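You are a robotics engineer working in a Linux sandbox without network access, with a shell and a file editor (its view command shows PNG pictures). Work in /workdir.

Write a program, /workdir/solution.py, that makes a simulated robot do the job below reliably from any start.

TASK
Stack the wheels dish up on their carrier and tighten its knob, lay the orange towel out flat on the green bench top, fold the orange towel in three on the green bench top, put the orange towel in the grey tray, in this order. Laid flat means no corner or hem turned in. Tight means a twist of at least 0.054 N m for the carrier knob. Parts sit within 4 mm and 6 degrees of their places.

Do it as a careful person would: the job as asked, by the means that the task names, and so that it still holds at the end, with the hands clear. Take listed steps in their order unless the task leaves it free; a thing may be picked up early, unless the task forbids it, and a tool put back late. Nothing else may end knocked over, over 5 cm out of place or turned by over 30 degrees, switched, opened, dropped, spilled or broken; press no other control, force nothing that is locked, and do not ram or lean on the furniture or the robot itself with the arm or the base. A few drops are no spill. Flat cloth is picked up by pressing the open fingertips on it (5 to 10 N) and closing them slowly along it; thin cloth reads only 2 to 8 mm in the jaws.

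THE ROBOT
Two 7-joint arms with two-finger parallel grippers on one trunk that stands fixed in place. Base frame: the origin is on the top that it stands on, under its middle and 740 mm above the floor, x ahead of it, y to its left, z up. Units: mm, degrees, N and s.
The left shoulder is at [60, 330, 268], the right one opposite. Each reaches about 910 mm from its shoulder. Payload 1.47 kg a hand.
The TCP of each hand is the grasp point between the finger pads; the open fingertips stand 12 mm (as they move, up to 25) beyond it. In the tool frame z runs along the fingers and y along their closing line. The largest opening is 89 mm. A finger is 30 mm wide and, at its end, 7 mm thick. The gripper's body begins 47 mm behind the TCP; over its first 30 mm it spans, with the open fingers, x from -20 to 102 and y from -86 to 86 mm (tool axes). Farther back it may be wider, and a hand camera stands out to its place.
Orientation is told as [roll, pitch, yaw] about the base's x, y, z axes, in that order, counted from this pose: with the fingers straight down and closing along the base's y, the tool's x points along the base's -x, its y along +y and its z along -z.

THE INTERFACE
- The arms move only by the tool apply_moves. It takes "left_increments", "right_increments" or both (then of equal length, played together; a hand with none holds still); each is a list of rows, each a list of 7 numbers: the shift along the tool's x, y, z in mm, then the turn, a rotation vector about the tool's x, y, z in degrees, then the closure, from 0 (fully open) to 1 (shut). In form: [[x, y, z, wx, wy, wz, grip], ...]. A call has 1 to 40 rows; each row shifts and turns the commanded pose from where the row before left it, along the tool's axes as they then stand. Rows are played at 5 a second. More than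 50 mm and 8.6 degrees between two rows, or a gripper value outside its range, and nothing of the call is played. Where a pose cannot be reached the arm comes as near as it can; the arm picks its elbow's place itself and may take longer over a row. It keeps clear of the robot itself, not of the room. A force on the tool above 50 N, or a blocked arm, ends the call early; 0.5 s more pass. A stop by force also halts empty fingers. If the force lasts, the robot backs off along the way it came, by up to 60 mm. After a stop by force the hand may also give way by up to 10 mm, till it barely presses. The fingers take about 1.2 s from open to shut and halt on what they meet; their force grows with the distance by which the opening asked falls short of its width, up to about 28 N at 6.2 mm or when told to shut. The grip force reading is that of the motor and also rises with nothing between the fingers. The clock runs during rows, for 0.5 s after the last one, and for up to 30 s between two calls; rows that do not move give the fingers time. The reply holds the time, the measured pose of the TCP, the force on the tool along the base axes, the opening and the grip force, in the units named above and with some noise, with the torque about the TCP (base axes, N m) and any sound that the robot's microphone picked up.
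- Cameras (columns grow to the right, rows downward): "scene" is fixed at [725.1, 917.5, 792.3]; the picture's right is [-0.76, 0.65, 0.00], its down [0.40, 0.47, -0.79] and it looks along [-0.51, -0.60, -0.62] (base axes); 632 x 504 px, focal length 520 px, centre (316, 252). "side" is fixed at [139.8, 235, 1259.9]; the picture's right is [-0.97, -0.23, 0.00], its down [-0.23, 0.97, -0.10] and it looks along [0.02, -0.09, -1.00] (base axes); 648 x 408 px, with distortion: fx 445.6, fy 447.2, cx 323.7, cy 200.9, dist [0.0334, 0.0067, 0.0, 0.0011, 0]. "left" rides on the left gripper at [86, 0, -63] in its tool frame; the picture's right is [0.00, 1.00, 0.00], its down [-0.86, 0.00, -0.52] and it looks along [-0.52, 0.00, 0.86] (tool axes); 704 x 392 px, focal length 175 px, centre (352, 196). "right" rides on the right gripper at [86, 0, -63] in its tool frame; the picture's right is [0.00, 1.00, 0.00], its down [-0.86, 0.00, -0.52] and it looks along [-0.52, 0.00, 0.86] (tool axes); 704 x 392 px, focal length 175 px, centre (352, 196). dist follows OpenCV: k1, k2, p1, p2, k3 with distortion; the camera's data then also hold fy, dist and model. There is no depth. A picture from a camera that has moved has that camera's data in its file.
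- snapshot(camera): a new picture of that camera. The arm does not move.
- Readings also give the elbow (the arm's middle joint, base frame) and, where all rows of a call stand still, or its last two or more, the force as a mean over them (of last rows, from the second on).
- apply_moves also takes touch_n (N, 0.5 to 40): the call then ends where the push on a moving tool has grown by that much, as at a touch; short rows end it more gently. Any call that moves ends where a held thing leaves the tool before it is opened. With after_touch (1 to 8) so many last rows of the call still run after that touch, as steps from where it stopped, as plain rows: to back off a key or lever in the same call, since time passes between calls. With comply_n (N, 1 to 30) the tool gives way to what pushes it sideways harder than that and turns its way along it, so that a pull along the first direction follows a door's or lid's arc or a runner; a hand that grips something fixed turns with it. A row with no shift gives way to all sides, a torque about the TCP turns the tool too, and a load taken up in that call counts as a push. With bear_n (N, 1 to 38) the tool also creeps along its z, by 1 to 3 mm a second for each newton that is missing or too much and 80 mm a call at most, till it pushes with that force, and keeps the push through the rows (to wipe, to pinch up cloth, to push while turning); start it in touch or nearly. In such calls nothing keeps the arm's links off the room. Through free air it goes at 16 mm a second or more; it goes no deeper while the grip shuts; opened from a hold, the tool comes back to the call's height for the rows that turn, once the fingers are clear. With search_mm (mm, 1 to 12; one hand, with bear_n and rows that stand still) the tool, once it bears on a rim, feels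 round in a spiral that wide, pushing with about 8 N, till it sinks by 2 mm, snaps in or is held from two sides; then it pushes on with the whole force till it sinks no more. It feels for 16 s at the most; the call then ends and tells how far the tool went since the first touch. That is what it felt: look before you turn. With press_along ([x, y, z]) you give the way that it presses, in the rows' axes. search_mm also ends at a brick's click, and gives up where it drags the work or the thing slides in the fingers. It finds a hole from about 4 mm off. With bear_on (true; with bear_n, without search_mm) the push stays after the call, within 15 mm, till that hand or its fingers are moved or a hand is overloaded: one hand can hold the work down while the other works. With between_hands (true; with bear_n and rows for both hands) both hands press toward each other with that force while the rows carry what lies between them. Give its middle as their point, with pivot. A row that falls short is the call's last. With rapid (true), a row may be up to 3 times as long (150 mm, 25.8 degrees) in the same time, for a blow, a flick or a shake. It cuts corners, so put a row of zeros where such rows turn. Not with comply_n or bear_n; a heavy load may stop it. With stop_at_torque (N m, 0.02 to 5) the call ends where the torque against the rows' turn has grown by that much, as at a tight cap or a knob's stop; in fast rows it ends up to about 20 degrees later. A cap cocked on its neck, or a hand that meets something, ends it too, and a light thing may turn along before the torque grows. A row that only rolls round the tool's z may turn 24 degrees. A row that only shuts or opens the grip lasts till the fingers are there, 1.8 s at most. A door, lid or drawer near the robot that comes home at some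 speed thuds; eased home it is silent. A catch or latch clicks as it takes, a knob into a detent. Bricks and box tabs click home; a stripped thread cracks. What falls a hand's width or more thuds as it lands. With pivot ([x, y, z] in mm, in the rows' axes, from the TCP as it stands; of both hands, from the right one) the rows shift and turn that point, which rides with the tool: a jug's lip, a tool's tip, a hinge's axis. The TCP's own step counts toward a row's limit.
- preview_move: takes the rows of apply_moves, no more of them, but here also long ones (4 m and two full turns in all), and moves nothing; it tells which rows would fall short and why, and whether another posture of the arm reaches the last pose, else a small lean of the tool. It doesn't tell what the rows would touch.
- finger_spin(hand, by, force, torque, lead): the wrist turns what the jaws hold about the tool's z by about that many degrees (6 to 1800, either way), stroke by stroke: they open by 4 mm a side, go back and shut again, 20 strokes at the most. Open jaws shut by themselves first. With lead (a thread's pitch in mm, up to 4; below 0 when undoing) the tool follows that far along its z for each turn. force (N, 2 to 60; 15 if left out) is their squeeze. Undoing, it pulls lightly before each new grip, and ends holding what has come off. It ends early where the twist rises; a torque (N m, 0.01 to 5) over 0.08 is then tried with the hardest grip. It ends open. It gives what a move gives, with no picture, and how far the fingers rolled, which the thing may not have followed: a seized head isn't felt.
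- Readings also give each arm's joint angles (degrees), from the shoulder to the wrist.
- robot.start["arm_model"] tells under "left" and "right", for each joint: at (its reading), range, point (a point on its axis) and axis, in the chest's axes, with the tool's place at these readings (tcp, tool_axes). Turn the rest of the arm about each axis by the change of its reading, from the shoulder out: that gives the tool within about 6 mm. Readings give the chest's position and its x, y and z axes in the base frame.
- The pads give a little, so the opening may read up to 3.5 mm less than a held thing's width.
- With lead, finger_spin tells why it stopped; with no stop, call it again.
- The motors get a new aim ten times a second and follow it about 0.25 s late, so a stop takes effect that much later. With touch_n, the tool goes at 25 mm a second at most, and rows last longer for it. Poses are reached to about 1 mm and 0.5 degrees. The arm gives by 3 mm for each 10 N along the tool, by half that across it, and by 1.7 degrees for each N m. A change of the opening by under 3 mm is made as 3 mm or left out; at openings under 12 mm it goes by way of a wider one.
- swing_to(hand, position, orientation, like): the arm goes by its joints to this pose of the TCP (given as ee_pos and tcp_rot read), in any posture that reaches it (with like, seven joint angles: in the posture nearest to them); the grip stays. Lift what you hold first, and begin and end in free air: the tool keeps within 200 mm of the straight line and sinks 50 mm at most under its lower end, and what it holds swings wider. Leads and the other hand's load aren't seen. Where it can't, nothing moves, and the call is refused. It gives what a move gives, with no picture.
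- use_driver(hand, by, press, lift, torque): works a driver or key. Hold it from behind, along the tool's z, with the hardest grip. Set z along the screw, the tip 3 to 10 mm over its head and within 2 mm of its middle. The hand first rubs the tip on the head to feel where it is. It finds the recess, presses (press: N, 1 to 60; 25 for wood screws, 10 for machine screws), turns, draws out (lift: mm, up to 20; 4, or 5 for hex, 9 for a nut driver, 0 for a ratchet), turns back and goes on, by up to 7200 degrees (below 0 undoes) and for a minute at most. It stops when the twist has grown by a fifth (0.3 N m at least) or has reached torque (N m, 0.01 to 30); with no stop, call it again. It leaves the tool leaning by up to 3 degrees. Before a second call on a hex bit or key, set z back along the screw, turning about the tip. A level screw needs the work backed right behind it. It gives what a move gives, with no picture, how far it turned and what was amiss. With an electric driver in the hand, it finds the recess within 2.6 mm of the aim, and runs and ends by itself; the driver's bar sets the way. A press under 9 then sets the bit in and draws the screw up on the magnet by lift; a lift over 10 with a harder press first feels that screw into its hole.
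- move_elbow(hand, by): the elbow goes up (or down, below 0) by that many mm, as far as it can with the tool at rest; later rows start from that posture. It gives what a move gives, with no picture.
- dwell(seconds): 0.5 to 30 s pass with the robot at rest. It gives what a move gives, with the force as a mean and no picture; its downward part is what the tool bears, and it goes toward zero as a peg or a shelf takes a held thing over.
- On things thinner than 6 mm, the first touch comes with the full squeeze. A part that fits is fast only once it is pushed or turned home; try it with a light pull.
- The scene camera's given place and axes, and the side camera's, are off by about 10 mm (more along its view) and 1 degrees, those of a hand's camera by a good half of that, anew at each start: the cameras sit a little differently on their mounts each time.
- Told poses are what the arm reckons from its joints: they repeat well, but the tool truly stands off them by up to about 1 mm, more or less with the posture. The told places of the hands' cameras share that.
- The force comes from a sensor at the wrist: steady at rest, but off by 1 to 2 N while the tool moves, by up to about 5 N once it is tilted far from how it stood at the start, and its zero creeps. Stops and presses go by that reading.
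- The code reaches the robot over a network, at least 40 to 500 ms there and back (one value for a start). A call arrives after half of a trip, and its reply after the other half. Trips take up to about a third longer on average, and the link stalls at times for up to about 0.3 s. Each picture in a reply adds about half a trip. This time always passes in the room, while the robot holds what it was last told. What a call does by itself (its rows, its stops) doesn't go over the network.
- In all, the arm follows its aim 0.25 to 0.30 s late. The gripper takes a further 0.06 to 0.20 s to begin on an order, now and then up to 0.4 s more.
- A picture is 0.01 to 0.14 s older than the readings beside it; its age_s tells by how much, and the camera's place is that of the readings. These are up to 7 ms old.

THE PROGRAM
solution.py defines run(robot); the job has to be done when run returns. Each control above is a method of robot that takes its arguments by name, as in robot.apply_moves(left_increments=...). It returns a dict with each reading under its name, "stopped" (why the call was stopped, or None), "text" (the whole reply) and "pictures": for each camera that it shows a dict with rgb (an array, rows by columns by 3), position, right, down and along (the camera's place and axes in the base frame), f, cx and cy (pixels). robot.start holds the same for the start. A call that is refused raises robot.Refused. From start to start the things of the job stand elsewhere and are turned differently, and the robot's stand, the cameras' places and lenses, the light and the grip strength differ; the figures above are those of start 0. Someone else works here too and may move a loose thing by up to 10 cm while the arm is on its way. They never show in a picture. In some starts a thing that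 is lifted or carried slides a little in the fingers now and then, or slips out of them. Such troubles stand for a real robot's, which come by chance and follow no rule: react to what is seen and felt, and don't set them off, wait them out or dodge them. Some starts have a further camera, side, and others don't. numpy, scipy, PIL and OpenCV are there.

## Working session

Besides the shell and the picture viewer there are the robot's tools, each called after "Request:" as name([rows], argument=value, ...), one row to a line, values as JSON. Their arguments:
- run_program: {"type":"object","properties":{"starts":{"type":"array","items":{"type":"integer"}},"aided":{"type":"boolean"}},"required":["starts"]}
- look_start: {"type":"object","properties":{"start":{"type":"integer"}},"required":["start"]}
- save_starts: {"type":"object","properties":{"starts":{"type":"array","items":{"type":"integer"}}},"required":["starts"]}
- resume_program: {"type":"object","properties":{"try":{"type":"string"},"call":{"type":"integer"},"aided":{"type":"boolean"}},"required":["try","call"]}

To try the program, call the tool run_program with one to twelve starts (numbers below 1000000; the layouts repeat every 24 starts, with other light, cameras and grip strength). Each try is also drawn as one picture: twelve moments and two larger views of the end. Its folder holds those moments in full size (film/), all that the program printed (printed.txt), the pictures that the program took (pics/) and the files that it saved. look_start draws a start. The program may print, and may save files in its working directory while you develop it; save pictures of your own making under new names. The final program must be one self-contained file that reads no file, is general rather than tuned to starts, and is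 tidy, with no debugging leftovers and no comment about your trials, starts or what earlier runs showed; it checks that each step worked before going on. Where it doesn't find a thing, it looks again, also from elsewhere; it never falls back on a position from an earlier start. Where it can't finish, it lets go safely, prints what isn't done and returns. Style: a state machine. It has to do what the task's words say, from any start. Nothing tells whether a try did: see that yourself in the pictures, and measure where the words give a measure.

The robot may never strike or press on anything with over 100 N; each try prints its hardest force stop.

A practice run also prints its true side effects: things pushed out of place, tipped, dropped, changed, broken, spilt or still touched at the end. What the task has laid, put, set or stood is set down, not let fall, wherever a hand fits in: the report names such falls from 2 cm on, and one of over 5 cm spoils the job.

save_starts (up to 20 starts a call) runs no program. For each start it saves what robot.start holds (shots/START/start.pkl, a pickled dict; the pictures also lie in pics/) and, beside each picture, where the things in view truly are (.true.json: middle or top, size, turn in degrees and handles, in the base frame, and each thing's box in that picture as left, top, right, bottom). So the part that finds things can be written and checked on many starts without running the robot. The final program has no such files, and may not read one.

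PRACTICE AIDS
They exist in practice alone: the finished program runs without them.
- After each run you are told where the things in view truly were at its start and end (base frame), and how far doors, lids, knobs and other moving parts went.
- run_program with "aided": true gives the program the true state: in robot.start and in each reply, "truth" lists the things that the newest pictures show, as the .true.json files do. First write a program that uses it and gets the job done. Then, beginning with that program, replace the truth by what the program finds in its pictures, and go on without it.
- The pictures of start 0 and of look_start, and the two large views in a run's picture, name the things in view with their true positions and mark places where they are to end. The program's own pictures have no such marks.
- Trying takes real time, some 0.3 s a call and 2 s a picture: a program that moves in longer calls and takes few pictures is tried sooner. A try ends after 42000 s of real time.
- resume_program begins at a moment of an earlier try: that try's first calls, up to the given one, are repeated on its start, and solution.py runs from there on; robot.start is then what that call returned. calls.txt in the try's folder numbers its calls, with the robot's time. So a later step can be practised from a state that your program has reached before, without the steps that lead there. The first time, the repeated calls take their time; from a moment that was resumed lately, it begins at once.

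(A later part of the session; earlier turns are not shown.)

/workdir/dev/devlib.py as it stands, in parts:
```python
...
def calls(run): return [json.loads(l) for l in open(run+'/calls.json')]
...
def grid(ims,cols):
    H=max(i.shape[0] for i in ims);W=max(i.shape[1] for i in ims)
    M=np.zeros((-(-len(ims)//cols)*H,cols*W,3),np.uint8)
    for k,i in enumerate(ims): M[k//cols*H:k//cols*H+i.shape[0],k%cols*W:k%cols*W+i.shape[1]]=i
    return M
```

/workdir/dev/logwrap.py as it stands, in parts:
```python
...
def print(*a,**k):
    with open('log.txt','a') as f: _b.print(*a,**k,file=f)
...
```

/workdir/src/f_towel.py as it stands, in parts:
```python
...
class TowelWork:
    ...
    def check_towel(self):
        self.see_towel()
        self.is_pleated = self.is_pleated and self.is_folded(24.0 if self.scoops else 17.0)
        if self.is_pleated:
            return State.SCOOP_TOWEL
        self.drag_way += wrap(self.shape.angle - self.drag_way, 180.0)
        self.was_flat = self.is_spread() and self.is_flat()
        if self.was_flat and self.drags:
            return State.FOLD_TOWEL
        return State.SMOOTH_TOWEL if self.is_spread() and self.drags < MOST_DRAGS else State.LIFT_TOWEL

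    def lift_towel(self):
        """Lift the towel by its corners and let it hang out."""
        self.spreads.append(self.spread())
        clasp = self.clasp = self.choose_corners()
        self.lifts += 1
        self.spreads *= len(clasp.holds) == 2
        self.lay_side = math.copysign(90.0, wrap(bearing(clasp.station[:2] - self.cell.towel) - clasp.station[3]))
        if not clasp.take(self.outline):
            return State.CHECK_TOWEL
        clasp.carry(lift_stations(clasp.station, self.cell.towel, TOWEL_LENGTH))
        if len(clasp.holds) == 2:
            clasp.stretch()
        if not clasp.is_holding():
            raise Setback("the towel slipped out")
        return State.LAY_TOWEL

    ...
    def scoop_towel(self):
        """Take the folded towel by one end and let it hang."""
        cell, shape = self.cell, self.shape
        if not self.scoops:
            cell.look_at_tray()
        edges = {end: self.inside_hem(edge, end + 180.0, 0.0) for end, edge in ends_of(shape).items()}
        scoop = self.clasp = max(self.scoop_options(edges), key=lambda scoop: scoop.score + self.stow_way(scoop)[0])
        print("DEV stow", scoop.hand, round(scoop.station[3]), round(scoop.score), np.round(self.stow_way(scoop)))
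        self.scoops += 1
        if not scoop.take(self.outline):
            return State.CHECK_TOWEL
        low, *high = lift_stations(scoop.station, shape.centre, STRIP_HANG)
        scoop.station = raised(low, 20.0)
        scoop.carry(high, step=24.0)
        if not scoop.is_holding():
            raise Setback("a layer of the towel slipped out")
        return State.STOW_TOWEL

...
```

```bash
cd /workdir; cat > dev/tale.py <<'EOF'
"""tale.py RUN starts: one compact line per towel cycle"""
import sys,re
for s in sys.argv[2:]:
    out=[];on=False
    for l in open(f'/workdir/runs/{sys.argv[1]}_start{s}/log.txt'):
        w=re.sub(r'[\[\],]',' ',l).split()
        if not w: continue
        if w[0]!='DEV': out.append('{'+l.strip()[:70]+'}'); continue
        k=w[1]
        if k=='CHECK_TOWEL' and not on: on=True; out.append('@%s'%w[3])
        if k=='LIFT_TOWEL': out.append('|#'+w[2])
        elif k=='outline' and on: out.append('%d'%float(w[7]))
        elif k=='widths': out.append(('' if len(w)==4 else 'one')+('miss' if min(map(float,w[2:]))<1.15 else ''))
        elif k=='site': out.append('s%d'%float(w[5]))
        elif k=='side' and w[2]=='flip': out.append('FLIP')
        elif k=='flat': out.append('(%d)'%round(float(w[4])))
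        elif k=='drag': out.append('d%d'%float(w[3]))
        elif k=='FOLD_TOWEL': out.append('FOLD#'+w[2])
        elif k=='SCOOP_TOWEL': out.append('SC#'+w[2])
        elif k=='scoop': out.append('w'+w[2])
        elif k=='shape': out.append('%dx%d'%(float(w[2]),float(w[3])))
        elif k=='STOW_TOWEL': out.append('STOW#'+w[2])
        elif k in('tray','carrier') and w[2]=='moved': out.append(k+'-moved')
    print(s,' '.join(filter(None,out)))
EOF
python3 dev/tale.py 016 96 97 98 111 114 110 9 | cut -c1-1500
```

```text
96 @299.4 34 |#166 s278 64 |#184 s152 73 |#196 s217 96 (9) d45 98 (-2) FOLD#224 33 264x119 SC#234 w8.2 w8.2 STOW#248 264x124 33 {The job is done.}
97 @277.9 31 |#151 s230 83 |#176 s220 76 |#189 s262 {LAY_TOWEL: an arm fell short} 79 |#215 s222 68 |#230 one s0 44 |#247 s245 67 |#273 s218 88 (67) d45 96 (25) d15 97 (18) d25 97 (3) d45 98 (0) |#354 s228 97 (14) d25 98 (1) d20 99 (-2) FOLD#398 43 269x179 |#407 miss 43 |#415 one s0 52 |#432 s265 87 (54) d20 91 (37) d45 94 (32) d40 94 (27) d45 97 (3) FOLD#521 32 261x119 SC#534 w5.3 w4.3 32 255x122 SC#551 w12.7 32 256x119 SC#564 w4.7 32 257x121 SC#577 w11.5 31 254x121 SC#590 w5.9 w5.3 STOW#599 267x141 36 {The job is done.}
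98 @302.7 36 |#159 s204 94 (4) d45 96 (-1) FOLD#206 32 261x117 SC#225 {SCOOP_TOWEL: stopped in row 2 (right hand): the arm was blocked (forea} 32 257x119 SC#249 {SCOOP_TOWEL: stopped in row 4 (right hand): the arm was blocked (forea} 32 262x118 SC#269 {SCOOP_TOWEL: stopped in row 4 (right hand): the arm was blocked (forea} 33 260x119 SC#287 {SCOOP_TOWEL: stopped in row 4 (right hand): the arm was blocked (forea} 32 257x119 SC#307 {SCOOP_TOWEL: stopped in row 4 (right hand): the arm was blocked (forea} 32 262x118 SC#327 {SCOOP_TOWEL: stopped in row 4 (right hand): the arm was blocked (forea} 33 260x119 SC#345 {SCOOP_TOWEL: stopped in row 4 (right hand): the arm was blocked (forea} 32 257x119 SC#365 {SCOOP_TOWEL: stopped in row 4 (right hand): the arm was blocked (forea} 32 261x117 SC#383 {SCOOP_TOWEL: stopped in row 4 (right hand): the arm was blocked (forea} 33 261x119 SC#401 {SCOOP_TOWEL: stopped in row 4 (right hand): the arm was blocked (forea} 32 257x119 SC#421 {SCOOP_TOWEL: stopped in row 4 (right hand): the arm was blocked (forea} 32 261x117 SC#439 {SCOOP_TOWEL: stopped in row 4 (right hand): the arm was blocked (forea} 33 261x119 SC#459 {SCOOP_TOWEL: stopped in row 4 (right hand): the arm was blocked (forea} {Not done: put the towel in the tray}
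111 @270.4 39 |#147 s223 95 (10) d45 97 (-2) FOLD#189 33 262x118 SC#204 w6.8 w6.8 STOW#215 261x124 32 {The job is done.}
114 {BRING_OVER_ROD: the wheel slipped out} {BRING_OVER_ROD: stopped in row 6 (left hand): the held thing left the } {BRING_OVER_ROD: stopped in row 4 (left hand): the held thing left the } @487.9 41 |#264 s239 94 |#281 miss 90 |#290 s230 84 |#311 s248 78 |#332 s214 96 (28) d30 96 (19) d45 97 (2) d30 98 (2) d45 98 (-1) FOLD#408 33 263x118 SC#421 w11.9 32 263x120 SC#434 w6.3 w5.3 STOW#442 268x133 35 35 268x133 SC#451 w7.3 w7.3 STOW#464 tray-moved 259x128 34 {The job is done.}
110 @246.7 40 |#138 s208 95 (7) d10 |#167 s225 90 (10) d30 96 (1) d45 91 (2) d30 97 (2) d20 98 (-2) FOLD#249 31 252x118 SC#259 w4.8 30 251x115 SC#279 w12.0 30 246x118 SC#290 w10.8 30 251x115 SC#301 w4.8 30 249x115 SC#313 w5.2 30 250x115 SC#322 w11.2 29 245x117 SC#335 w7.2 w7.2 STOW#342 {CHECK_TRAY: the tray is not where it was} 31 255x123 SC#361 {Traceback (most recent call last):} {File "solution.py", line 2084, in run} {try: _run(_Logged(robot))} {~~~~^^^^^^^^^^^^^^^^} {File "solution.py", line 2066, in run} {Job(robot).run()} {~~~~~~~~~~~~~~^^} {File "solution.py", line 2056, in run} {state = self.step(state)} {File "solution.py", line 2035, in step} {return self.handlers[state]()} {~~~~~~~~~~~~~~~~~~~~^^} {File "solution.py", line 1961, in scoop_towel} {scoop = self.clasp = max(self.scoop_options(edges), key=lambda scoop: } {~~~^^^^^^^^^^^^^^^^^^^^^^^^^^^^^^^^^^^^^^^^^^^^^^^^^^^^^^^^^^^^^^^^^^^} {File "solution.py", line 1961, in <lambda>} {scoop = self.clasp = max(self.scoop_options(edges), key=lambda scoop: } {~~~~~~~~~~~~~^^^^^^^} {File "solution.py", line 1875, in stow_way} {start, angle = lift_stations(scoop.station, self.shape.centre, STRIP_H} {^^^^^^^^^^^^^^^^^^^^} {AttributeError: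 'NoneType' object has no attribute 'angle'}
9 {SET_ASIDE: stopped in row 19 (left hand): the held thing left the tool} {START_KNOB: the knob came off the rod} {CHECK_CARRIER: the knob is not in view} {CHECK_CARRIER: the knob is not in view} {CHECK_CARRIER: the knob is not in view} {CHECK_CARRIER: the knob is not in view} {CHECK_CARRIER: the knob is not in view} {CHECK_CARRIER: the knob is not in view} {CHECK_CARRIER: the knob is not in view} {CHECK_CARRIER: the knob is not in view} {CHECK_CARRIER: the knob is not in view} {CHECK_CARRIER: the knob is not in view} {CHECK_CARRIER: the knob is not in view} {Not done: tighten the knob, lay the towel out flat, fold the towel in }
```

```bash
cd /workdir && python3 dev/tale.py 016 99 100 102 7 113 | cut -c1-2200
```

```text
99 @302.4 42 |#171 s187 79 |#189 s204 86 (22) d45 87 (21) d25 87 (21) d45 {SMOOTH_TOWEL: an arm fell short} 89 (21) d45 89 (20) d45 88 (21) |#295 s200 91 (32) d45 90 (26) d45 90 (27) d35 90 (25) d45 92 (23) |#374 s211 91 (20) d45 91 (20) d35 91 (20) d15 91 (21) d45 94 (19) |#464 s207 93 (44) d45 95 (14) d45 97 (13) d30 97 (13) d45 96 (4) |#551 s223 96 (12) d45 {SMOOTH_TOWEL: an arm fell short} 97 (12) d45 {SMOOTH_TOWEL: an arm fell short} 97 (12) d45 {SMOOTH_TOWEL: an arm fell short} 95 (13) d45 96 (9) d45 98 (2) d45 97 (0) FOLD#677 {FOLD_TOWEL: an arm fell short} 99 (2) d45 99 (2) |#709 s223 98 (5) d45 97 (2) d45 97 (2) d45 97 (1) d45 98 (1) |#785 s221 97 (8) d45 99 (2) d40 98 (1) d45 98 (1) d40 98 (2) |#864 s225 98 (11) d45 {CHECK_TOWEL: an arm fell short} 100 (2) d35 98 (2) d45 98 (1) FOLD#937 miss 94 (12) d45 99 (4) |#969 s227 {LAY_TOWEL: an arm fell short} 30 |#1000 one s0 35 |#1012 s152 54 |#1028 {LIFT_TOWEL: the towel slipped out} s0 39 |#1043 one s0 40 |#1052 one s0 43 |#1065 s339 73 |#1094 s217 80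 |#1114 s216 94 (14) d45 96 (12) d45 97 (9) FOLD#1166 {CHECK_TOWEL: an arm fell short} 39 266x146 |#1187 s210 45 |#1208 one s0 48 |#1221 miss 43 |#1232 s122 {LAY_TOWEL: there is no clear way for the towel} 20 |#1259 one s0 19 |#1271 s246 57 |#1292 miss 58 |#1301 miss 58 {Not done: lay the towel out flat, fold the towel in three, put the tow}
100 {BRING_OVER_ROD: stopped in row 6 (left hand): the held thing left the } @381.8 31 |#192 s181 62 |#214 s229 94 (9) d45 96 (-3) FOLD#249 30 270x114 |#262 s224 50 |#277 one s0 50 |#294 s212 96 (6) d30 98 (-3) FOLD#329 33 267x126 |#338 s233 58 |#350 s242 90 (26) d45 96 (14) d15 95 (15) d20 96 (11) d15 95 (12) |#427 s229 92 (24) d20 93 (12) d25 93 (11) d25 94 (11) d45 94 (10) |#505 s224 90 (36) d45 94 (14) d25 95 (11) d30 94 (12) d20 94 (10) |#581 s229 93 (21) d25 94 (15) d35 94 (10) d20 93 (15) d20 94 (12) |#656 s229 93 (20) d20 94 (11) d30 95 (10) d15 93 (16) d25 94 (10) |#736 s229 93 (20) d25 94 (11) d25 93 (12) d45 94 (10) d30 93 (10) |#816 s229 92 (24) d25 93 (10) d25 93 (16) d25 94 (11) d45 94 (11) |#895 one s0 {LAY_TOWEL: an arm fell short} 48 |#914 s254 39 |#940 s236 71 |#954 s217 {LAY_TOWEL: an arm fell short} 84 |#975 s232 91 (33) d20 93 (21) d30 94 (22) d30 93 (21) d30 94 {CHECK_TOWEL: an arm fell short} 94 (20) |#1071 s220 92 (22) d45 94 (22) d30 94 (21) d30 94 (20) d30 94 (22) |#1151 s226 89 (39) d25 92 (22) d45 93 (20) {Not done: lay the towel out flat, fold the towel in three, put the tow}
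102 @305.4 39 |#185 s214 95 (15) d30 97 (4) d15 97 (3) d35 97 (3) d30 97 (2) |#271 s225 94 (8) d45 97 (-1) FOLD#312 39 261x145 |#326 {LIFT_TOWEL: the towel slipped out} s0 40 |#342 one s0 44 |#354 s144 53 |#374 s174 56 |#399 s161 53 |#416 one s0 45 |#434 s293 60 |#449 s218 72 |#467 {LIFT_TOWEL: an arm fell short} 71 |#486 {LIFT_TOWEL: stopped in row 9 (left hand): the arm was blocked (arm nea} 72 |#497 {LIFT_TOWEL: stopped in row 9 (left hand): the arm was blocked (arm nea} 72 |#511 {LIFT_TOWEL: stopped in row 2 (left hand): the arm was blocked (arm nea} 71 |#526 {LIFT_TOWEL: stopped in row 9 (left hand): the arm was blocked (arm nea} 72 |#539 {LIFT_TOWEL: stopped in row 1 (left hand): the arm was blocked (arm nea} 72 |#555 one s0 58 |#571 58 |#581 s320 93 (16) d25 96 (16) d20 97 (14) d20 97 (14) d25 97 (18) |#670 s216 92 (32) d45 97 (24) d25 97 (20) d30 97 (21) d25 98 (18) |#746 s224 94 (35) d45 97 (21) d40 97 (18) d45 98 (20) d45 98 (18) |#836 s229 94 (31) d45 97 (22) d45 98 (19) d45 98 (20) d45 98 (17) |#925 s228 93 (35) d45 97 (19) d45 97 (20) d45 97 (19) d45 97 (18) |#1008 s226 92 (36) d45 97 (19) d40 98 (17) d45 98 (21) d45 98 (16) |#1095 {LIFT_TOWEL: stopped in row 4 (right hand): the arm was blocked (upper } 98 {CHECK_TOWEL: stopped in row 8 (right hand): the arm was blocked (upper} {SURVEY: stopped in row 3 (right hand): the arm was blocked (upper arm } 98 (16) FOLD#1148 35 264x151 |#1161 one s0 38 {Not done: lay the towel out flat, fold the towel in three, put the tow}
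7 {BRING_OVER_ROD: stopped in row 8 (left hand): the held thing left the } @308.3 37 |#161 s186 69 |#178 s140 71 |#191 s206 96 (2) d45 97 (-2) FOLD#224 40 262x145 |#236 onemiss 40 |#243 miss 40 |#252 s239 96 (11) d45 97 (-2) FOLD#285 39 260x143 |#294 one s0 51 |#305 s290 69 |#319 s215 81 |#334 s231 95 (14) d45 97 (1) FOLD#361 34 279x123 |#370 s225 52 |#391 one s0 38 |#402 {LIFT_TOWEL: the towel slipped out} {LAY_TOWEL: stopped in row 8 (right hand): the held thing left the tool} 21 |#426 s215 tray-moved 33 |#443 one s0 43 |#452 s205 61 |#470 s137 67 |#486 s238 78 |#511 s222 83 |#522 s215 86 (45) d30 90 (29) d30 92 (32) d25 92 (28) d45 94 (17) |#604 s234 92 (34) d45 95 (21) d40 96 (15) d45 96 (14) d45 96 (14) |#689 s214 89 (32) d25 94 (17) d35 95 (17) d30 96 (14) d35 96 (14) FOLD#782 35 280x133 |#796 one s0 40 |#807 s312 42 |#822 s225 65 |#846 s230 68 {Not done: lay the towel out flat, fold the towel in three, put the tow}
113 @307.7 35 |#152 miss 35 |#163 s249 45 |#187 s212 93 (12) d45 97 (0) FOLD#227 33 265x119 SC#241 w9.5 w9.2 STOW#254 303x210 46 46 302x211 |#267 {LIFT_TOWEL: the towel slipped out} s0 55 |#282 s232 97 (17) d45 98 (11) d45 99 (10) d45 98 (12) d45 99 (10) |#363 s233 97 (27) d45 97 (16) d45 98 (10) d25 99 (10) d45 98 (9) |#436 s230 97 (24) d45 98 (11) d45 98 (10) d45 98 (12) d45 98 (11) |#518 s231 97 (26) d45 98 (15) d45 99 (12) d45 98 (11) d45 98 (12) |#594 s232 98 (27) d45 98 (15) d45 98 (11) d25 99 (10) d45 98 (11) |#674 s229 98 (26) d45 98 (13) d45 99 (10) d45 98 (10) d45 99 (8) |#757 s232 97 (26) d45 98 (11) d45 98 (9) d45 98 (9) d45 98 (10) |#836 one s0 44 |#847 s118 44 |#869 s155 65 |#883 s262 89 (34) d10 |#904 s220 95 (23) d45 97 (14) d25 97 (14) d45 97 (13) d45 98 (12) |#985 s234 96 (18) d30 97 (17) d45 98 (14) d45 98 (15) d45 98 (14) |#1058 s237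 97 (19) d25 97 (13) d45 99 (10) {Not done: lay the towel out flat, fold the towel in three, put the tow}
```

```bash
cd /workdir && cat dev/plan.py | head -30; for s in 99 100 102 113 7; do echo "== $s"; grep "DEV hem\|DEV flat\|CHECK_TOWEL" runs/016_start$s/log.txt | awk '/CHECK_TOWEL/{n=$3} /hem/{h=h" "$0} /flat/{print n,h,$0; h=""}' | sed 's/DEV //g; s/  */ /g; s/\. / /g' | sed -n '14,15p;30p'; done
```

```text
"""rectified top views: plan.py RUN start:call ... (x up, y left)"""
import sys,re; sys.path.insert(0,'/workdir/dev')
from devlib import *
S=load(); ims=[]; Z=int(os.environ.get('Z',330)); W=int(os.environ.get('W',450))
for a in sys.argv[2:]:
    s,n=a.split(':'); run=glob.glob(f'/workdir/runs/{sys.argv[1]}_start{s}')[0]
    f,cam,last,tr,n=[x for x in shots(run) if x[4]>=int(n)][0]; t=[x for x in tr or [] if x['name']=='orange towel'][0]
    v=S.View(pic(f)); c=np.array(t['centre']); u=np.linspace(W/2,-W/2,Z); g=np.stack(np.broadcast_arrays(c[0]+u[:,None],c[1]+u[None],3.),-1)
    im=cv2.remap(cv2.imread(f),v.project(g).astype(np.float32),None,cv2.INTER_CUBIC); m=v.sample(v.towel_mask(),g,0.)>.5
    im=np.clip(im*(215/np.percentile(im[m][:,2],95)),0,255).astype(np.uint8)
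    for j,q in enumerate(t['own_corners']): p=(Z/2-(np.array(q[:2])-c[:2])*Z/W)[::-1].astype(int); cv2.circle(im,tuple(map(int,p)),2,(255,0,0),-1); cv2.putText(im,f'{j}z{q[2]:.0f}',(int(p[0])-13,int(p[1])-6),0,.4,(0,0,0))
    cv2.putText(im,f"{s} #{n} {t['lies_open']} z{t['top_z']:.0f}",(4,14),0,.5,(255,255,255)); ims.append(im)
cv2.imwrite('/workdir/tmp/a.png',grid(ims,int(os.environ.get('C',4))))
== 99
421 hem 620 [ 0 -7 -3 9 -47.] hem 800 [ 18 -7 7 -4 -42.] flat [335 322.] 20.1
435 hem 618 [ 3 -6 0 8 -59.] hem 798 [ 19 -7 8 -4 -45.] flat [339 321.] 21.4
701 hem 796 [ -7 -5 -4 -4 -41.] hem 976 [ -9 -7 -4 2 -121.] flat [344 350.] 2.1
== 100
498 hem 148 [-14 -7 -6 -5 -67.] hem 328 [-14 -7 -5 -4 -51.] flat [332 332.] 10.0
516 hem 326 [-13 -7 -3 -4 -51.] hem 506 [-18 -7 -6 -3 -53.] flat [306 315.] 36.1
746 hem 148 [-17 -7 -6 -5 -88.] hem 328 [-11 -7 -5 1 -33.] flat [322 331.] 19.8
== 102
697 hem 592 [ -5 -7 -2 6 -55.] hem 772 [-12 -7 -4 13 -34.] flat [318 333.] 24.0
711 hem 592 [-10 -7 -6 9 -30.] hem 772 [-10 -7 -4 14 -51.] flat [322 333.] 19.7
971 hem 583 [-13 -7 -6 5 -30.] hem 763 [ -9 -7 -2 14 -72.] flat [322 334.] 19.6
== 113
471 hem 361 [-12 -7 -4 -6 -37.] hem 541 [-12 -7 -6 9 -48.] flat [331 351.] 11.4
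483 hem 360 [-15 -7 -6 -7 -40.] hem 540 [-10 -7 -6 9 -48.] flat [332 351.] 9.7
721 hem 362 [-15 -7 -5 -7 -41.] hem 542 [-12 -7 -5 8 -56.] flat [333 351.] 9.5
== 7
648 hem 541 [-15 -7 -4 3 -52.] hem 721 [-12 -7 -4 9 -87.] flat [327 327.] 15.2
662 hem 541 [-11 -7 -5 6 -96.] hem 721 [-11 -7 -4 9 -42.] flat [329 328.] 13.7
```

```bash
cd /workdir && Z=400 W=460 C=4 python3 dev/plan.py 016 99:421 99:701 100:498 100:1130 102:711 102:971 113:483 7:662
```

```text
(no output)
```

View /workdir/tmp/a.png

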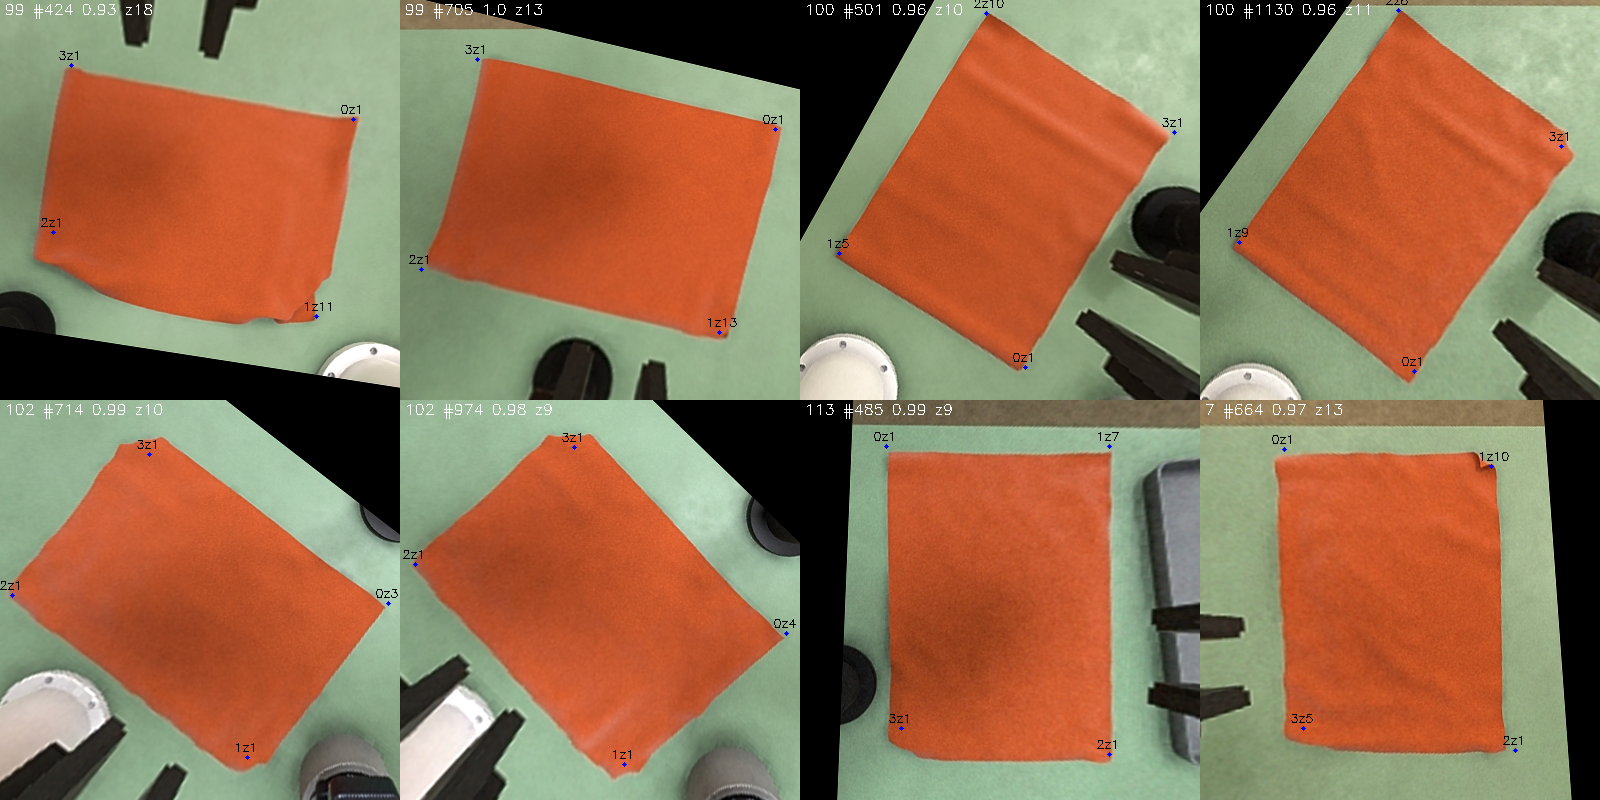

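```bash
cd /workdir && cat dev/devlib.py | head -40; cat > dev/held.py <<'EOF'
"""which true corners were pinched at each lift / drag"""
import sys,re,json; sys.path.insert(0,'/workdir/dev')
import numpy as np
for s in sys.argv[2:]:
    run=f'/workdir/runs/{sys.argv[1]}_start{s}'; T={}
    for l in open(run+'/calls.json'):
        if '"truth"' in l:
            c=json.loads(l); t=[t for t in c['r'].get('truth') or [] if t['name']=='orange towel']
            if t: T[c['n']]=np.array(t[0]['own_corners'])
    out=[];st=None
    for l in open(run+'/log.txt'):
        w=l.split()
        if w[0]=='DEV' and w[1].endswith('_TOWEL'): st,n=w[1],int(w[2])
        if l.startswith('DEV pinch') and st in('LIFT_TOWEL','SMOOTH_TOWEL'):
            C=T[max(k for k in T if k<=n)]
            P=[np.array(eval(m))[:2] for m in re.findall(r'array\((\[.*?\])\)',l)]
            d=[np.linalg.norm(C[:,:2]-p,axis=1) for p in P]
            out.append(('|#%d '%n+' '.join('%d:%d'%(x.argmin(),x.min()) for x in d)) if st=='LIFT_TOWEL' else 'd'+''.join(str(x.argmin()) for x in d))
    print(s,' '.join(out))
EOF
python3 dev/held.py 016 113 102 100 | cut -c1-900
```

```text
import sys,glob,json,os,pickle,numpy as np,cv2
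np.set_printoptions(precision=1,suppress=True,linewidth=200)
def load():
    import types
    m=types.ModuleType('sol'); sys.modules['sol']=m
    for f in sorted(glob.glob('/workdir/src/[a-z]_*.py')): exec(compile(open(f).read(),f,'exec'),m.__dict__)
    return m
def pic(f):
    d=json.load(open(f[:-4]+'.json')); d={k:(np.array(v) if isinstance(v,list) else v) for k,v in d.items()}; d['rgb']=cv2.imread(f)[:,:,::-1].copy(); return d
def calls(run): return [json.loads(l) for l in open(run+'/calls.json')]
def shots(run):
    """(file, camera, last reading, truth, call number) for each snapshot of a run"""
    fs=[f for f in sorted(glob.glob(run+'/pics/*.png'),key=lambda f:int(os.path.basename(f).split('_')[0])) if '/000_' not in f]; out=[];k=0
    for c in calls(run):
        if 'left_ee_pos' in c['r']: last=c['r']
        if c['name']=='snapshot' and k<len(fs):
            out.append((fs[k],c['kw']['camera'],last,c['r'].get('truth'),c['n'])); k+=1
    return out
def layout(s):
    th={}
    for f in glob.glob(f'/workdir/shots/{s}/pics/*.true.json'):
        for t in json.load(open(f))['things']:
            t.pop('box',None); th[json.dumps(t)]=t
    return list(th.values())
def grid(ims,cols):
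    H=max(i.shape[0] for i in ims);W=max(i.shape[1] for i in ims)
    M=np.zeros((-(-len(ims)//cols)*H,cols*W,3),np.uint8)
    for k,i in enumerate(ims): M[k//cols*H:k//cols*H+i.shape[0],k%cols*W:k%cols*W+i.shape[1]]=i
    return M
113 |#152 2:20 1:14 |#163 2:20 1:20 |#187 2:27 3:19 d10 |#267 3:44 2:23 |#282 0:19 1:18 d32 d01 d32 d01 |#363 0:18 1:16 d32 d01 d01 d32 |#436 0:19 1:17 d32 d01 d32 d01 |#518 0:20 1:16 d32 d01 d32 d01 |#594 0:19 1:16 d32 d01 d01 d32 |#674 0:19 1:17 d32 d01 d32 d01 |#757 0:19 1:16 d32 d01 d32 d01 |#836 0:19 |#847 3:76 2:22 |#869 1:23 0:17 |#883 2:42 1:21 |#904 3:6 2:18 d01 d01 d32 d01 |#985 0:15 1:19 d01 d32 d01 d32 |#1058 0:12 1:17 d01 d32
102 |#185 2:24 3:18 d23 d10 d10 d10 |#271 1:21 0:20 d23 |#326 1:20 0:21 |#342 3:50 |#354 0:51 1:20 |#374 2:51 1:73 |#399 3:94 0:21 |#416 1:44 |#434 1:39 3:72 |#449 1:25 0:9 |#555 3:25 |#581 2:17 1:6 d10 d32 d10 d32 |#670 1:8 0:20 d23 d10 d23 d10 |#746 1:13 0:18 d23 d10 d23 d10 |#836 1:14 0:19 d23 d10 d23 d10 |#925 1:12 0:19 d23 d10 d23 d10 |#1008 1:11 0:20 d23 d10 d23 d10 |#1161 0:20
100 |#192 2:59 3:41 |#214 1:17 0:18 d23 |#262 2:10 3:29 |#277 2:20 |#294 1:18 0:22 d23 |#338 1:15 0:20 |#350 1:3 0:4 d23 d10 d23 d10 |#427 2:14 3:21 d10 d10 d10 d23 |#505 1:9 0:5 d23 d10 d23 d10 |#581 2:16 3:20 d10 d23 d10 d10 |#656 2:15 3:20 d10 d23 d10 d10 |#736 2:16 3:20 d10 d10 d23 d10 |#816 2:16 3:21 d10 d10 d10 d23 |#895 3:22 |#914 2:15 0:10 |#940 2:25 0:15 |#954 1:5 0:26 |#975 2:19 3:13 d10 d23 d10 d23 |#1071 1:9 0:11 d23 d10 d23 d10 |#1151 1:7 0:11 d10 d23
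```

```bash
cd /workdir && ls runs/016_start113/film | tr '\n' ' '; for s in 113 102 100 7 99; do python3 - $s <<'EOF'
import sys,os,re
s=sys.argv[1]; run=f'/workdir/runs/016_start{s}'
L=[(l.split()[1],float(l.split()[3])) for l in open(run+'/log.txt') if re.match(r'DEV [A-Z_]+ \d+ ',l)]
T=L[-1][1]
print(s,[(round(a[1]),round(b[1])) for a,b in zip(L,L[1:]) if a[0]=='LAY_TOWEL'], sorted(os.listdir(run+'/film'))[:14] if s!='113' else '')
EOF
done | cut -c1-600
```

```text
00_0s.png 01_49s.png 02_123s.png 03_201s.png 04_322s.png 05_635s.png 06_794s.png 07_1097s.png 08_1361s.png 09_1694s.png 10_2318s.png 11_2527s.png 113 [(369, 398), (436, 464), (617, 640), (666, 699), (830, 854), (992, 1021), (1167, 1196), (1335, 1374), (1507, 1541), (1683, 1713), (1843, 1863), (1892, 1926), (1957, 1978), (2013, 2036), (2070, 2099), (2247, 2271), (2422, 2440)] 
102 [(336, 365), (555, 574), (697, 721), (746, 763), (792, 818), (861, 883), (925, 950), (979, 999), (1026, 1042), (1081, 1108), (1319, 1341), (1390, 1414), (1592, 1615), (1774, 1794), (1965, 1989), (2187, 2211), (2390, 2413), (2748, 2768)] ['00_0s.png', '01_56s.png', '02_134s.png', '03_209s.png', '04_434s.png', '05_669s.png', '06_948s.png', '07_1171s.png', '08_1612s.png', '09_1992s.png', '10_2581s.png', '11_2779s.png']
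100 [(410, 441), (472, 489), (591, 613), (642, 661), (688, 708), (803, 826), (855, 875), (1008, 1023), (1155, 1176), (1310, 1328), (1469, 1487), (1632, 1650), (1794, 1813), (1946, 1963), (2013, 2039), (2065, 2084), (2108, 2126), (2176, 2192), (2385, 2409), (2562, 2582)] ['00_0s.png', '01_55s.png', '02_151s.png', '03_250s.png', '04_402s.png', '05_642s.png', '06_895s.png', '07_1171s.png', '08_1446s.png', '09_1786s.png', '10_2197s.png', '11_2652s.png']
7 [(343, 365), (392, 412), (446, 467), (613, 638), (731, 750), (778, 797), (829, 853), (881, 900), (989, 1020), (1046, 1065), (1115, 1118), (1192, 1214), (1246, 1262), (1291, 1314), (1347, 1373), (1412, 1445), (1484, 1501), (1538, 1557), (1704, 1724), (1884, 1916), (2105, 2121), (2151, 2172), (2200, 2227), (2257, 2282)] ['00_0s.png', '01_57s.png', '02_128s.png', '03_202s.png', '04_322s.png', '05_516s.png', '06_813s.png', '07_1008s.png', '08_1260s.png', '09_1561s.png', '10_1925s.png', '11_2298s.png']
99 [(337, 365), (404, 425), (597, 617), (748, 769), (926, 949), (1100, 1125), (1474, 1498), (1634, 1658), (1802, 1825), (2040, 2049), (2102, 2119), (2148, 2174), (2207, 2229), (2248, 2264), (2284, 2304), (2344, 2366), (2405, 2433), (2472, 2492), (2646, 2669), (2697, 2715), (2770, 2770), (2836, 2855), (2884, 2914)] ['00_0s.png', '01_57s.png', '02_137s.png', '03_235s.png', '04_474s.png', '05_730s.png', '06_999s.png', '07_1230s.png', '08_1700s.png', '09_2093s.png', '10_2715s.png', '11_2973s.png']
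```

```bash
cd /workdir && python3 - <<'EOF'
import sys; sys.path.insert(0,'dev')
from devlib import *
ims=[]
for f in ['113/film/08_1361s','113/film/09_1694s','102/film/08_1612s','102/film/09_1992s','100/film/07_1171s','100/film/09_1786s']:
    im=cv2.imread(f'runs/016_start{f}.png'); b,g,r=cv2.split(im.astype(float)); m=((r-g)/(r+15)>0.4).astype(np.uint8)
    n,lab,st,c=cv2.connectedComponentsWithStats(m); k=1+st[1:,4].argmax(); x,y=c[k]; R=max(st[k,2],st[k,3])*0.75
    M=np.array([[250/R,0,250-x*250/R],[0,250/R,250-y*250/R]]); o=cv2.warpAffine(im,M,(500,500),flags=cv2.INTER_CUBIC); cv2.putText(o,f,(4,16),0,.5,(255,255,255)); ims.append(o)
print(im.shape); cv2.imwrite('tmp/a.png',grid(ims,3))
EOF
```

```text
(400, 640, 3)
```

View /workdir/tmp/a.png

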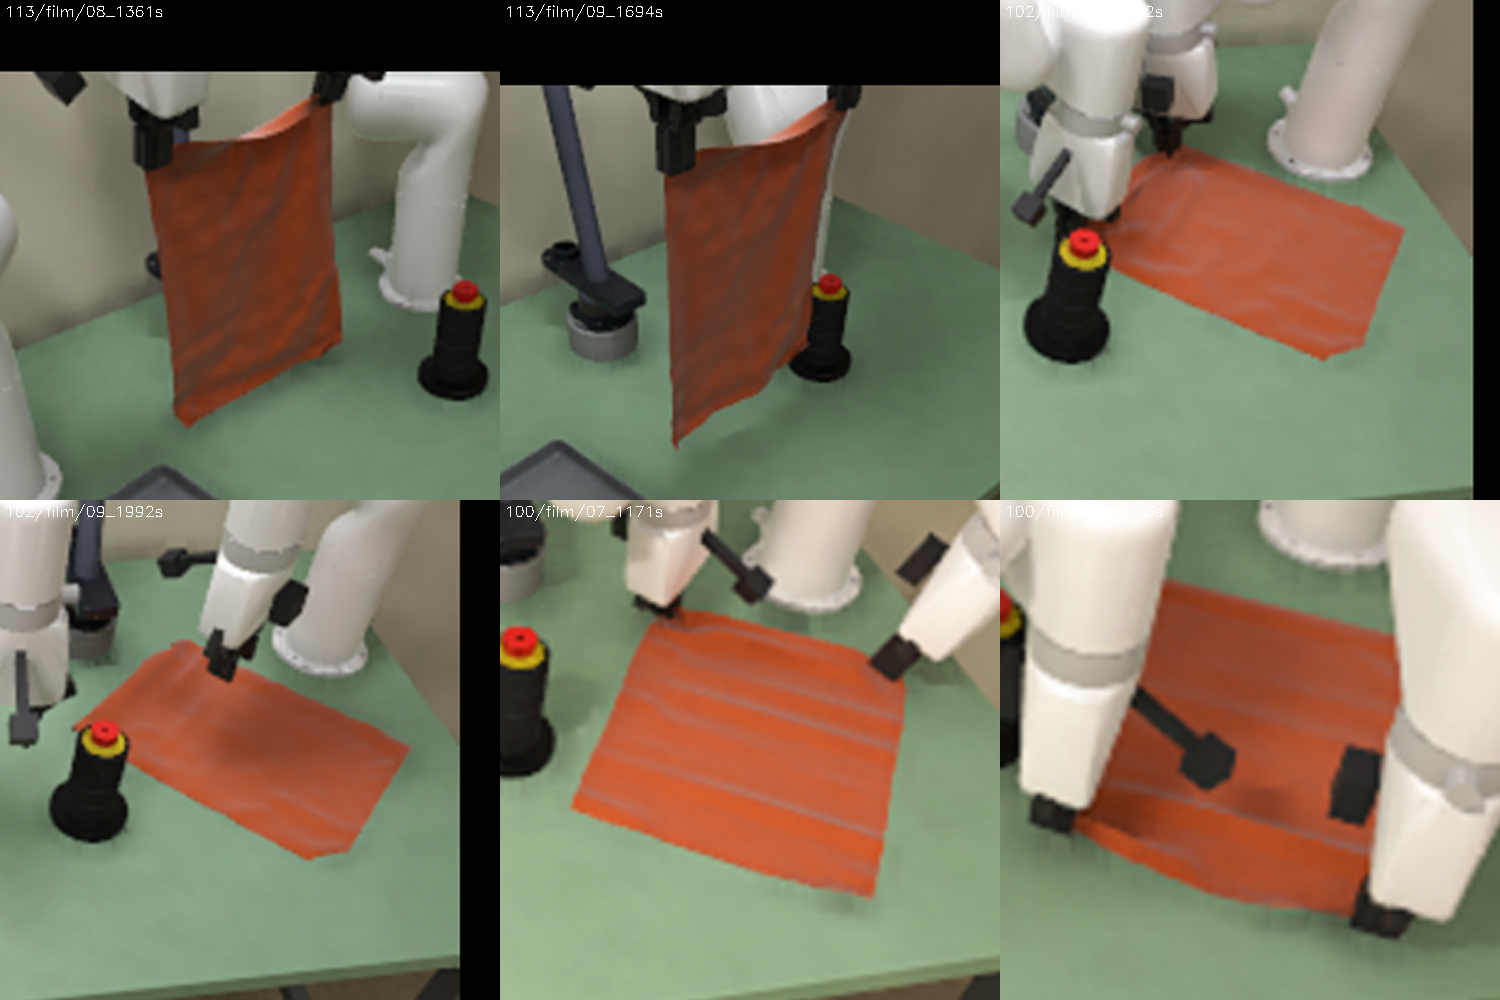

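```bash
cd /workdir && for a in 97:398 100:249 100:329 102:312 7:224 7:285 7:361 110:249 96:224 98:206 111:189 114:408 113:227; do s=${a%:*}; n=${a#*:}; echo "$a $(grep -A5 "FOLD_TOWEL $n " runs/016_start$s/log.txt | tail -5 | sed 's/DEV //; s/array//g; s/[],()[]//g; s/\.\( \|$\)/ /g; s/  */ /g' | tr '\n' ';' | cut -c1-190)"; done; Z=400 W=400 C=4 python3 dev/plan.py 016 97:405 100:258 100:336 102:322 7:232 7:292 7:368 110:256
```

```text
97:398 fold -40 -3 209;pinch 326 218 24 50 0 0 192 58 24 215 -0 -0 ;widths 2.5 3.1;carry -1.8 434 -10 8 50 209 ;CHECK_TOWEL 404 979.1 4 231.10846319 -98.22817875;
100:249 fold -37 -3 206;pinch 321 260 24 53 0 0 199 94 24 218 -0 -0 ;widths 2.9 4.4;carry -1.8 440 41 8 54 206 ;CHECK_TOWEL 259 560.4 4 254.38336472 -54.29042454;
100:329 fold -37 -3 209;pinch 314 276 24 53 0 0 188 109 24 218 -0 -0 ;widths 3.2 6.8;carry -1.8 436 53 8 53 209 ;CHECK_TOWEL 335 776.1 4 254.38336472 -54.29042454;
102:312 fold 219 -10 215;pinch 244 303 26 129 9 -12 373 138 24 -51 0 -0 ;widths 2.6 2.9;carry -4.8 130 78 8 128 215 ;CHECK_TOWEL 323 653.4 4 315.29975824 -63.09802391;
7:224 fold 2 0 207;pinch 227 95 24 92 -0 0 232 -112 24 -88 0 -0 ;widths 2.9 2.9;carry 0.0 458 -1 8 91 207 ;CHECK_TOWEL 233 537.8 4 452.45695878 317.67489373;
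7:285 fold 0 0 207;pinch 233 115 24 90 0 0 231 -92 24 -90 -0 -0 ;widths 2.9 2.9;carry 0.0 457 11 8 89 207 ;CHECK_TOWEL 291 701.2 4 452.45695878 317.67489373;
7:361 fold -1 0 208;pinch 271 110 24 89 0 0 263 -98 24 -91 -0 -0 ;widths 2.3 2.9;carry 0.0 494 3 8 88 208 ;CHECK_TOWEL 367 959.9 4 452.45695878 317.67489373;
110:249 fold -47 0 209;pinch 340 226 24 43 0 0 188 82 24 223 -0 -0 ;widths 2.4 3.1;carry -2.1 418 -10 8 43 209 ;CHECK_TOWEL 256 530.9 4 204.24999012 -79.09532791;
96:224 fold 13 0 208;pinch 237 160 24 103 -0 0 285 -42 24 -77 0 -0 ;widths 2.7 2.7;carry -0.5 485 111 8 103 208 ;CHECK_TOWEL 231 515.1 4 353.88922 257.39895735;
98:206 fold 221 -10 213;pinch 234 246 26 -49 10 -11 366 87 24 -49 0 -0 ;widths 2.7 2.7;carry -2.1 125 20 8 130 213 ;CHECK_TOWEL 222 468.1 4 387.44498959 -47.69344419;
111:189 fold 0 0 207;pinch 228 85 24 90 -0 0 225 -122 24 -90 -0 -0 ;widths 2.8 2.8;carry -0.3 453 -18 8 89 207 ;CHECK_TOWEL 201 411.3 4 374.78560727 206.59259037;
114:408 fold 3 -18 179;pinch 234 213 26 -87 1 -15 236 41 24 -87 0 -0 ;widths 2.3 2.6;carry -2.1 466 142 8 91 179 ;CHECK_TOWEL 418 852.3 4 247.15295158 300.8337458 ;
113:227 fold 184 0 210;pinch 343 112 24 94 -0 0 359 -97 24 -86 0 -0 ;widths 2.8 2.8;carry -0.9 126 -9 8 95 210 ;CHECK_TOWEL 236 529.5 4 238.54991493 199.12170497;
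```

View /workdir/tmp/a.png

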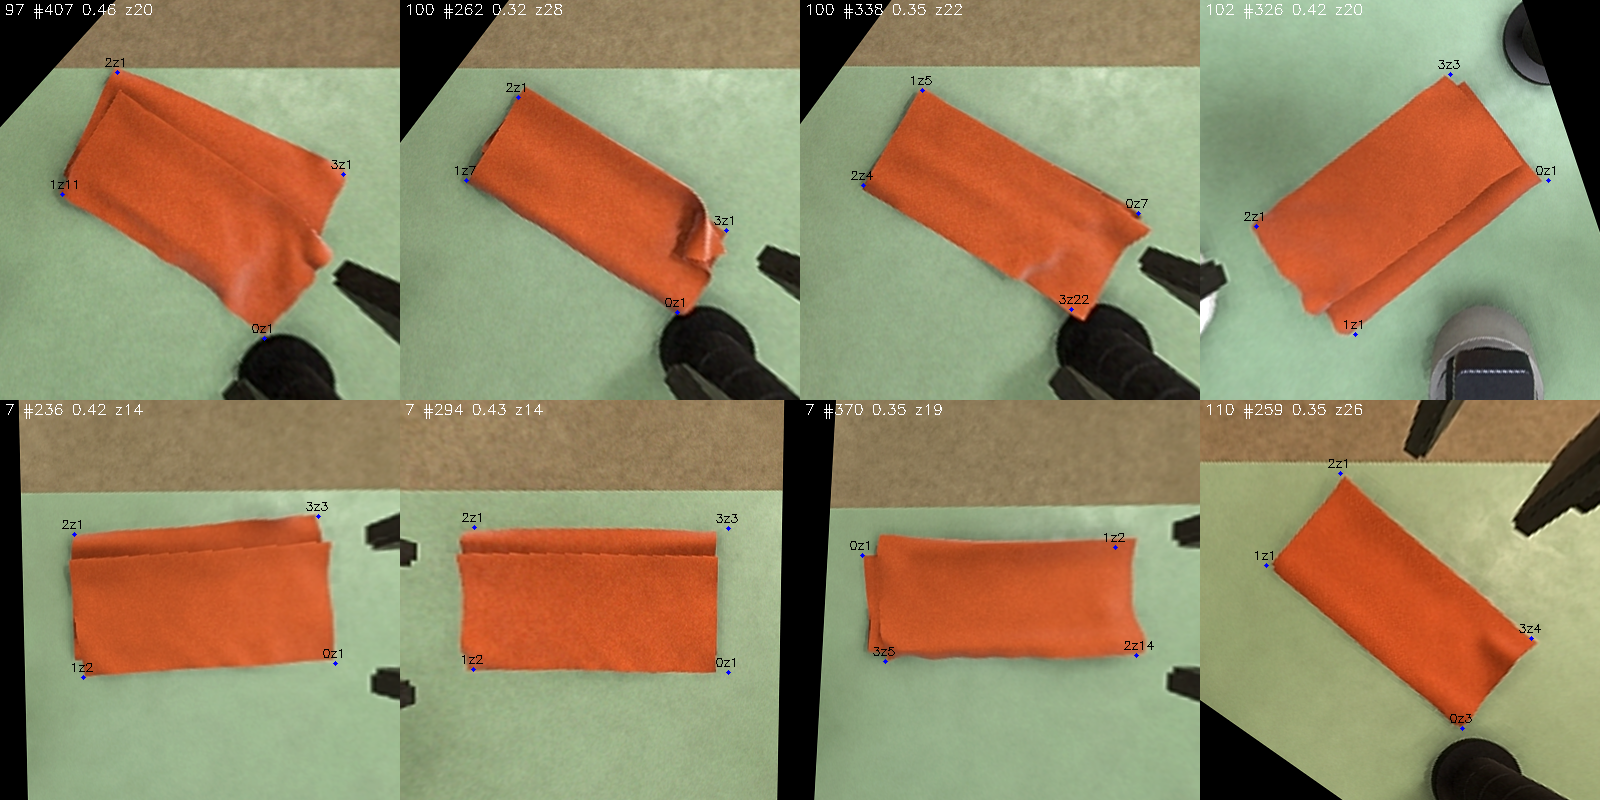

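```bash
cd /workdir && cat > dev/foldmove.py <<'EOF'
import sys,re,json,numpy as np
for s in sys.argv[2:]:
    run=f'/workdir/runs/{sys.argv[1]}_start{s}'; T={}
    for l in open(run+'/calls.json'):
        if '"truth"' in l:
            c=json.loads(l); t=[t for t in c['r'].get('truth') or [] if t['name']=='orange towel']
            if t: T[c['n']]=np.array(t[0]['own_corners'])
    L=open(run+'/log.txt').read().split('\n')
    for i,l in enumerate(L):
        if l.startswith('DEV FOLD_TOWEL'):
            n=int(l.split()[2]); way=np.radians(float(L[i+1].split()[2])); nx=[int(m.split()[2]) for m in L[i+1:] if re.match(r'DEV [A-Z_]+ \d',m)][1]
            A=T[max(k for k in T if k<=n)]; B=T[max(k for k in T if k<=nx)]; R=np.array([[np.cos(way),np.sin(way)],[-np.sin(way),np.cos(way)]]); c=A[:,:2].mean(0)
            a=(A[:,:2]-c)@R.T; b=(B[:,:2]-c)@R.T; o=np.lexsort((a[:,1]>0,a[:,0]>0))
            print(s,n,'near',b[o[:2]].round().astype(int).tolist(),'far',a[o[2:],0].round(),'moved',(b-a)[o[2:]].round().astype(int).tolist())
EOF
python3 dev/foldmove.py 016 96 97 98 111 114 110 113 100 102 7 99
```

```text
96 224 near [[70, -129], [67, 127]] far [173. 178.] moved [[13, 4], [6, 2]]
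97 398 near [[89, -156], [70, 91]] far [174. 176.] moved [[91, 14], [22, 2]]
97 521 near [[62, -97], [110, 136]] far [161. 176.] moved [[-2, 10], [29, 7]]
98 206 near [[66, -128], [70, 124]] far [172. 179.] moved [[8, 5], [5, 3]]
111 189 near [[60, -129], [64, 126]] far [174. 176.] moved [[6, 1], [7, 1]]
114 408 near [[65, -124], [73, 115]] far [171. 175.] moved [[11, -1], [9, 5]]
110 249 near [[98, -151], [66, 102]] far [177. 176.] moved [[34, -8], [7, -9]]
113 227 near [[74, -134], [65, 117]] far [169. 179.] moved [[19, -4], [4, -2]]
100 249 near [[93, -145], [71, 103]] far [176. 173.] moved [[12, -10], [-4, -14]]
100 329 near [[104, -148], [78, 93]] far [174. 173.] moved [[46, -20], [16, -20]]
102 312 near [[71, -124], [75, 122]] far [177. 175.] moved [[41, 6], [44, 0]]
102 1148 near [[63, -124], [89, 100]] far [164. 173.] moved [[-1, -7], [49, -19]]
7 224 near [[73, -130], [68, 122]] far [174. 177.] moved [[46, 4], [34, 2]]
7 285 near [[63, -127], [66, 128]] far [175. 176.] moved [[32, 1], [32, 1]]
7 361 near [[70, -133], [59, 118]] far [171. 176.] moved [[6, 15], [-11, 13]]
7 782 near [[55, -119], [103, 109]] far [149. 175.] moved [[-16, 14], [49, 0]]
99 677 near [[-179, -125], [-172, 117]] far [174. 178.] moved [[0, 0], [0, 0]]
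99 937 near [[-176, -126], [-171, 119]] far [174. 175.] moved [[-14, 2], [-15, 1]]
99 1166 near [[64, -110], [75, 136]] far [179. 162.] moved [[31, 1], [36, 2]]
```

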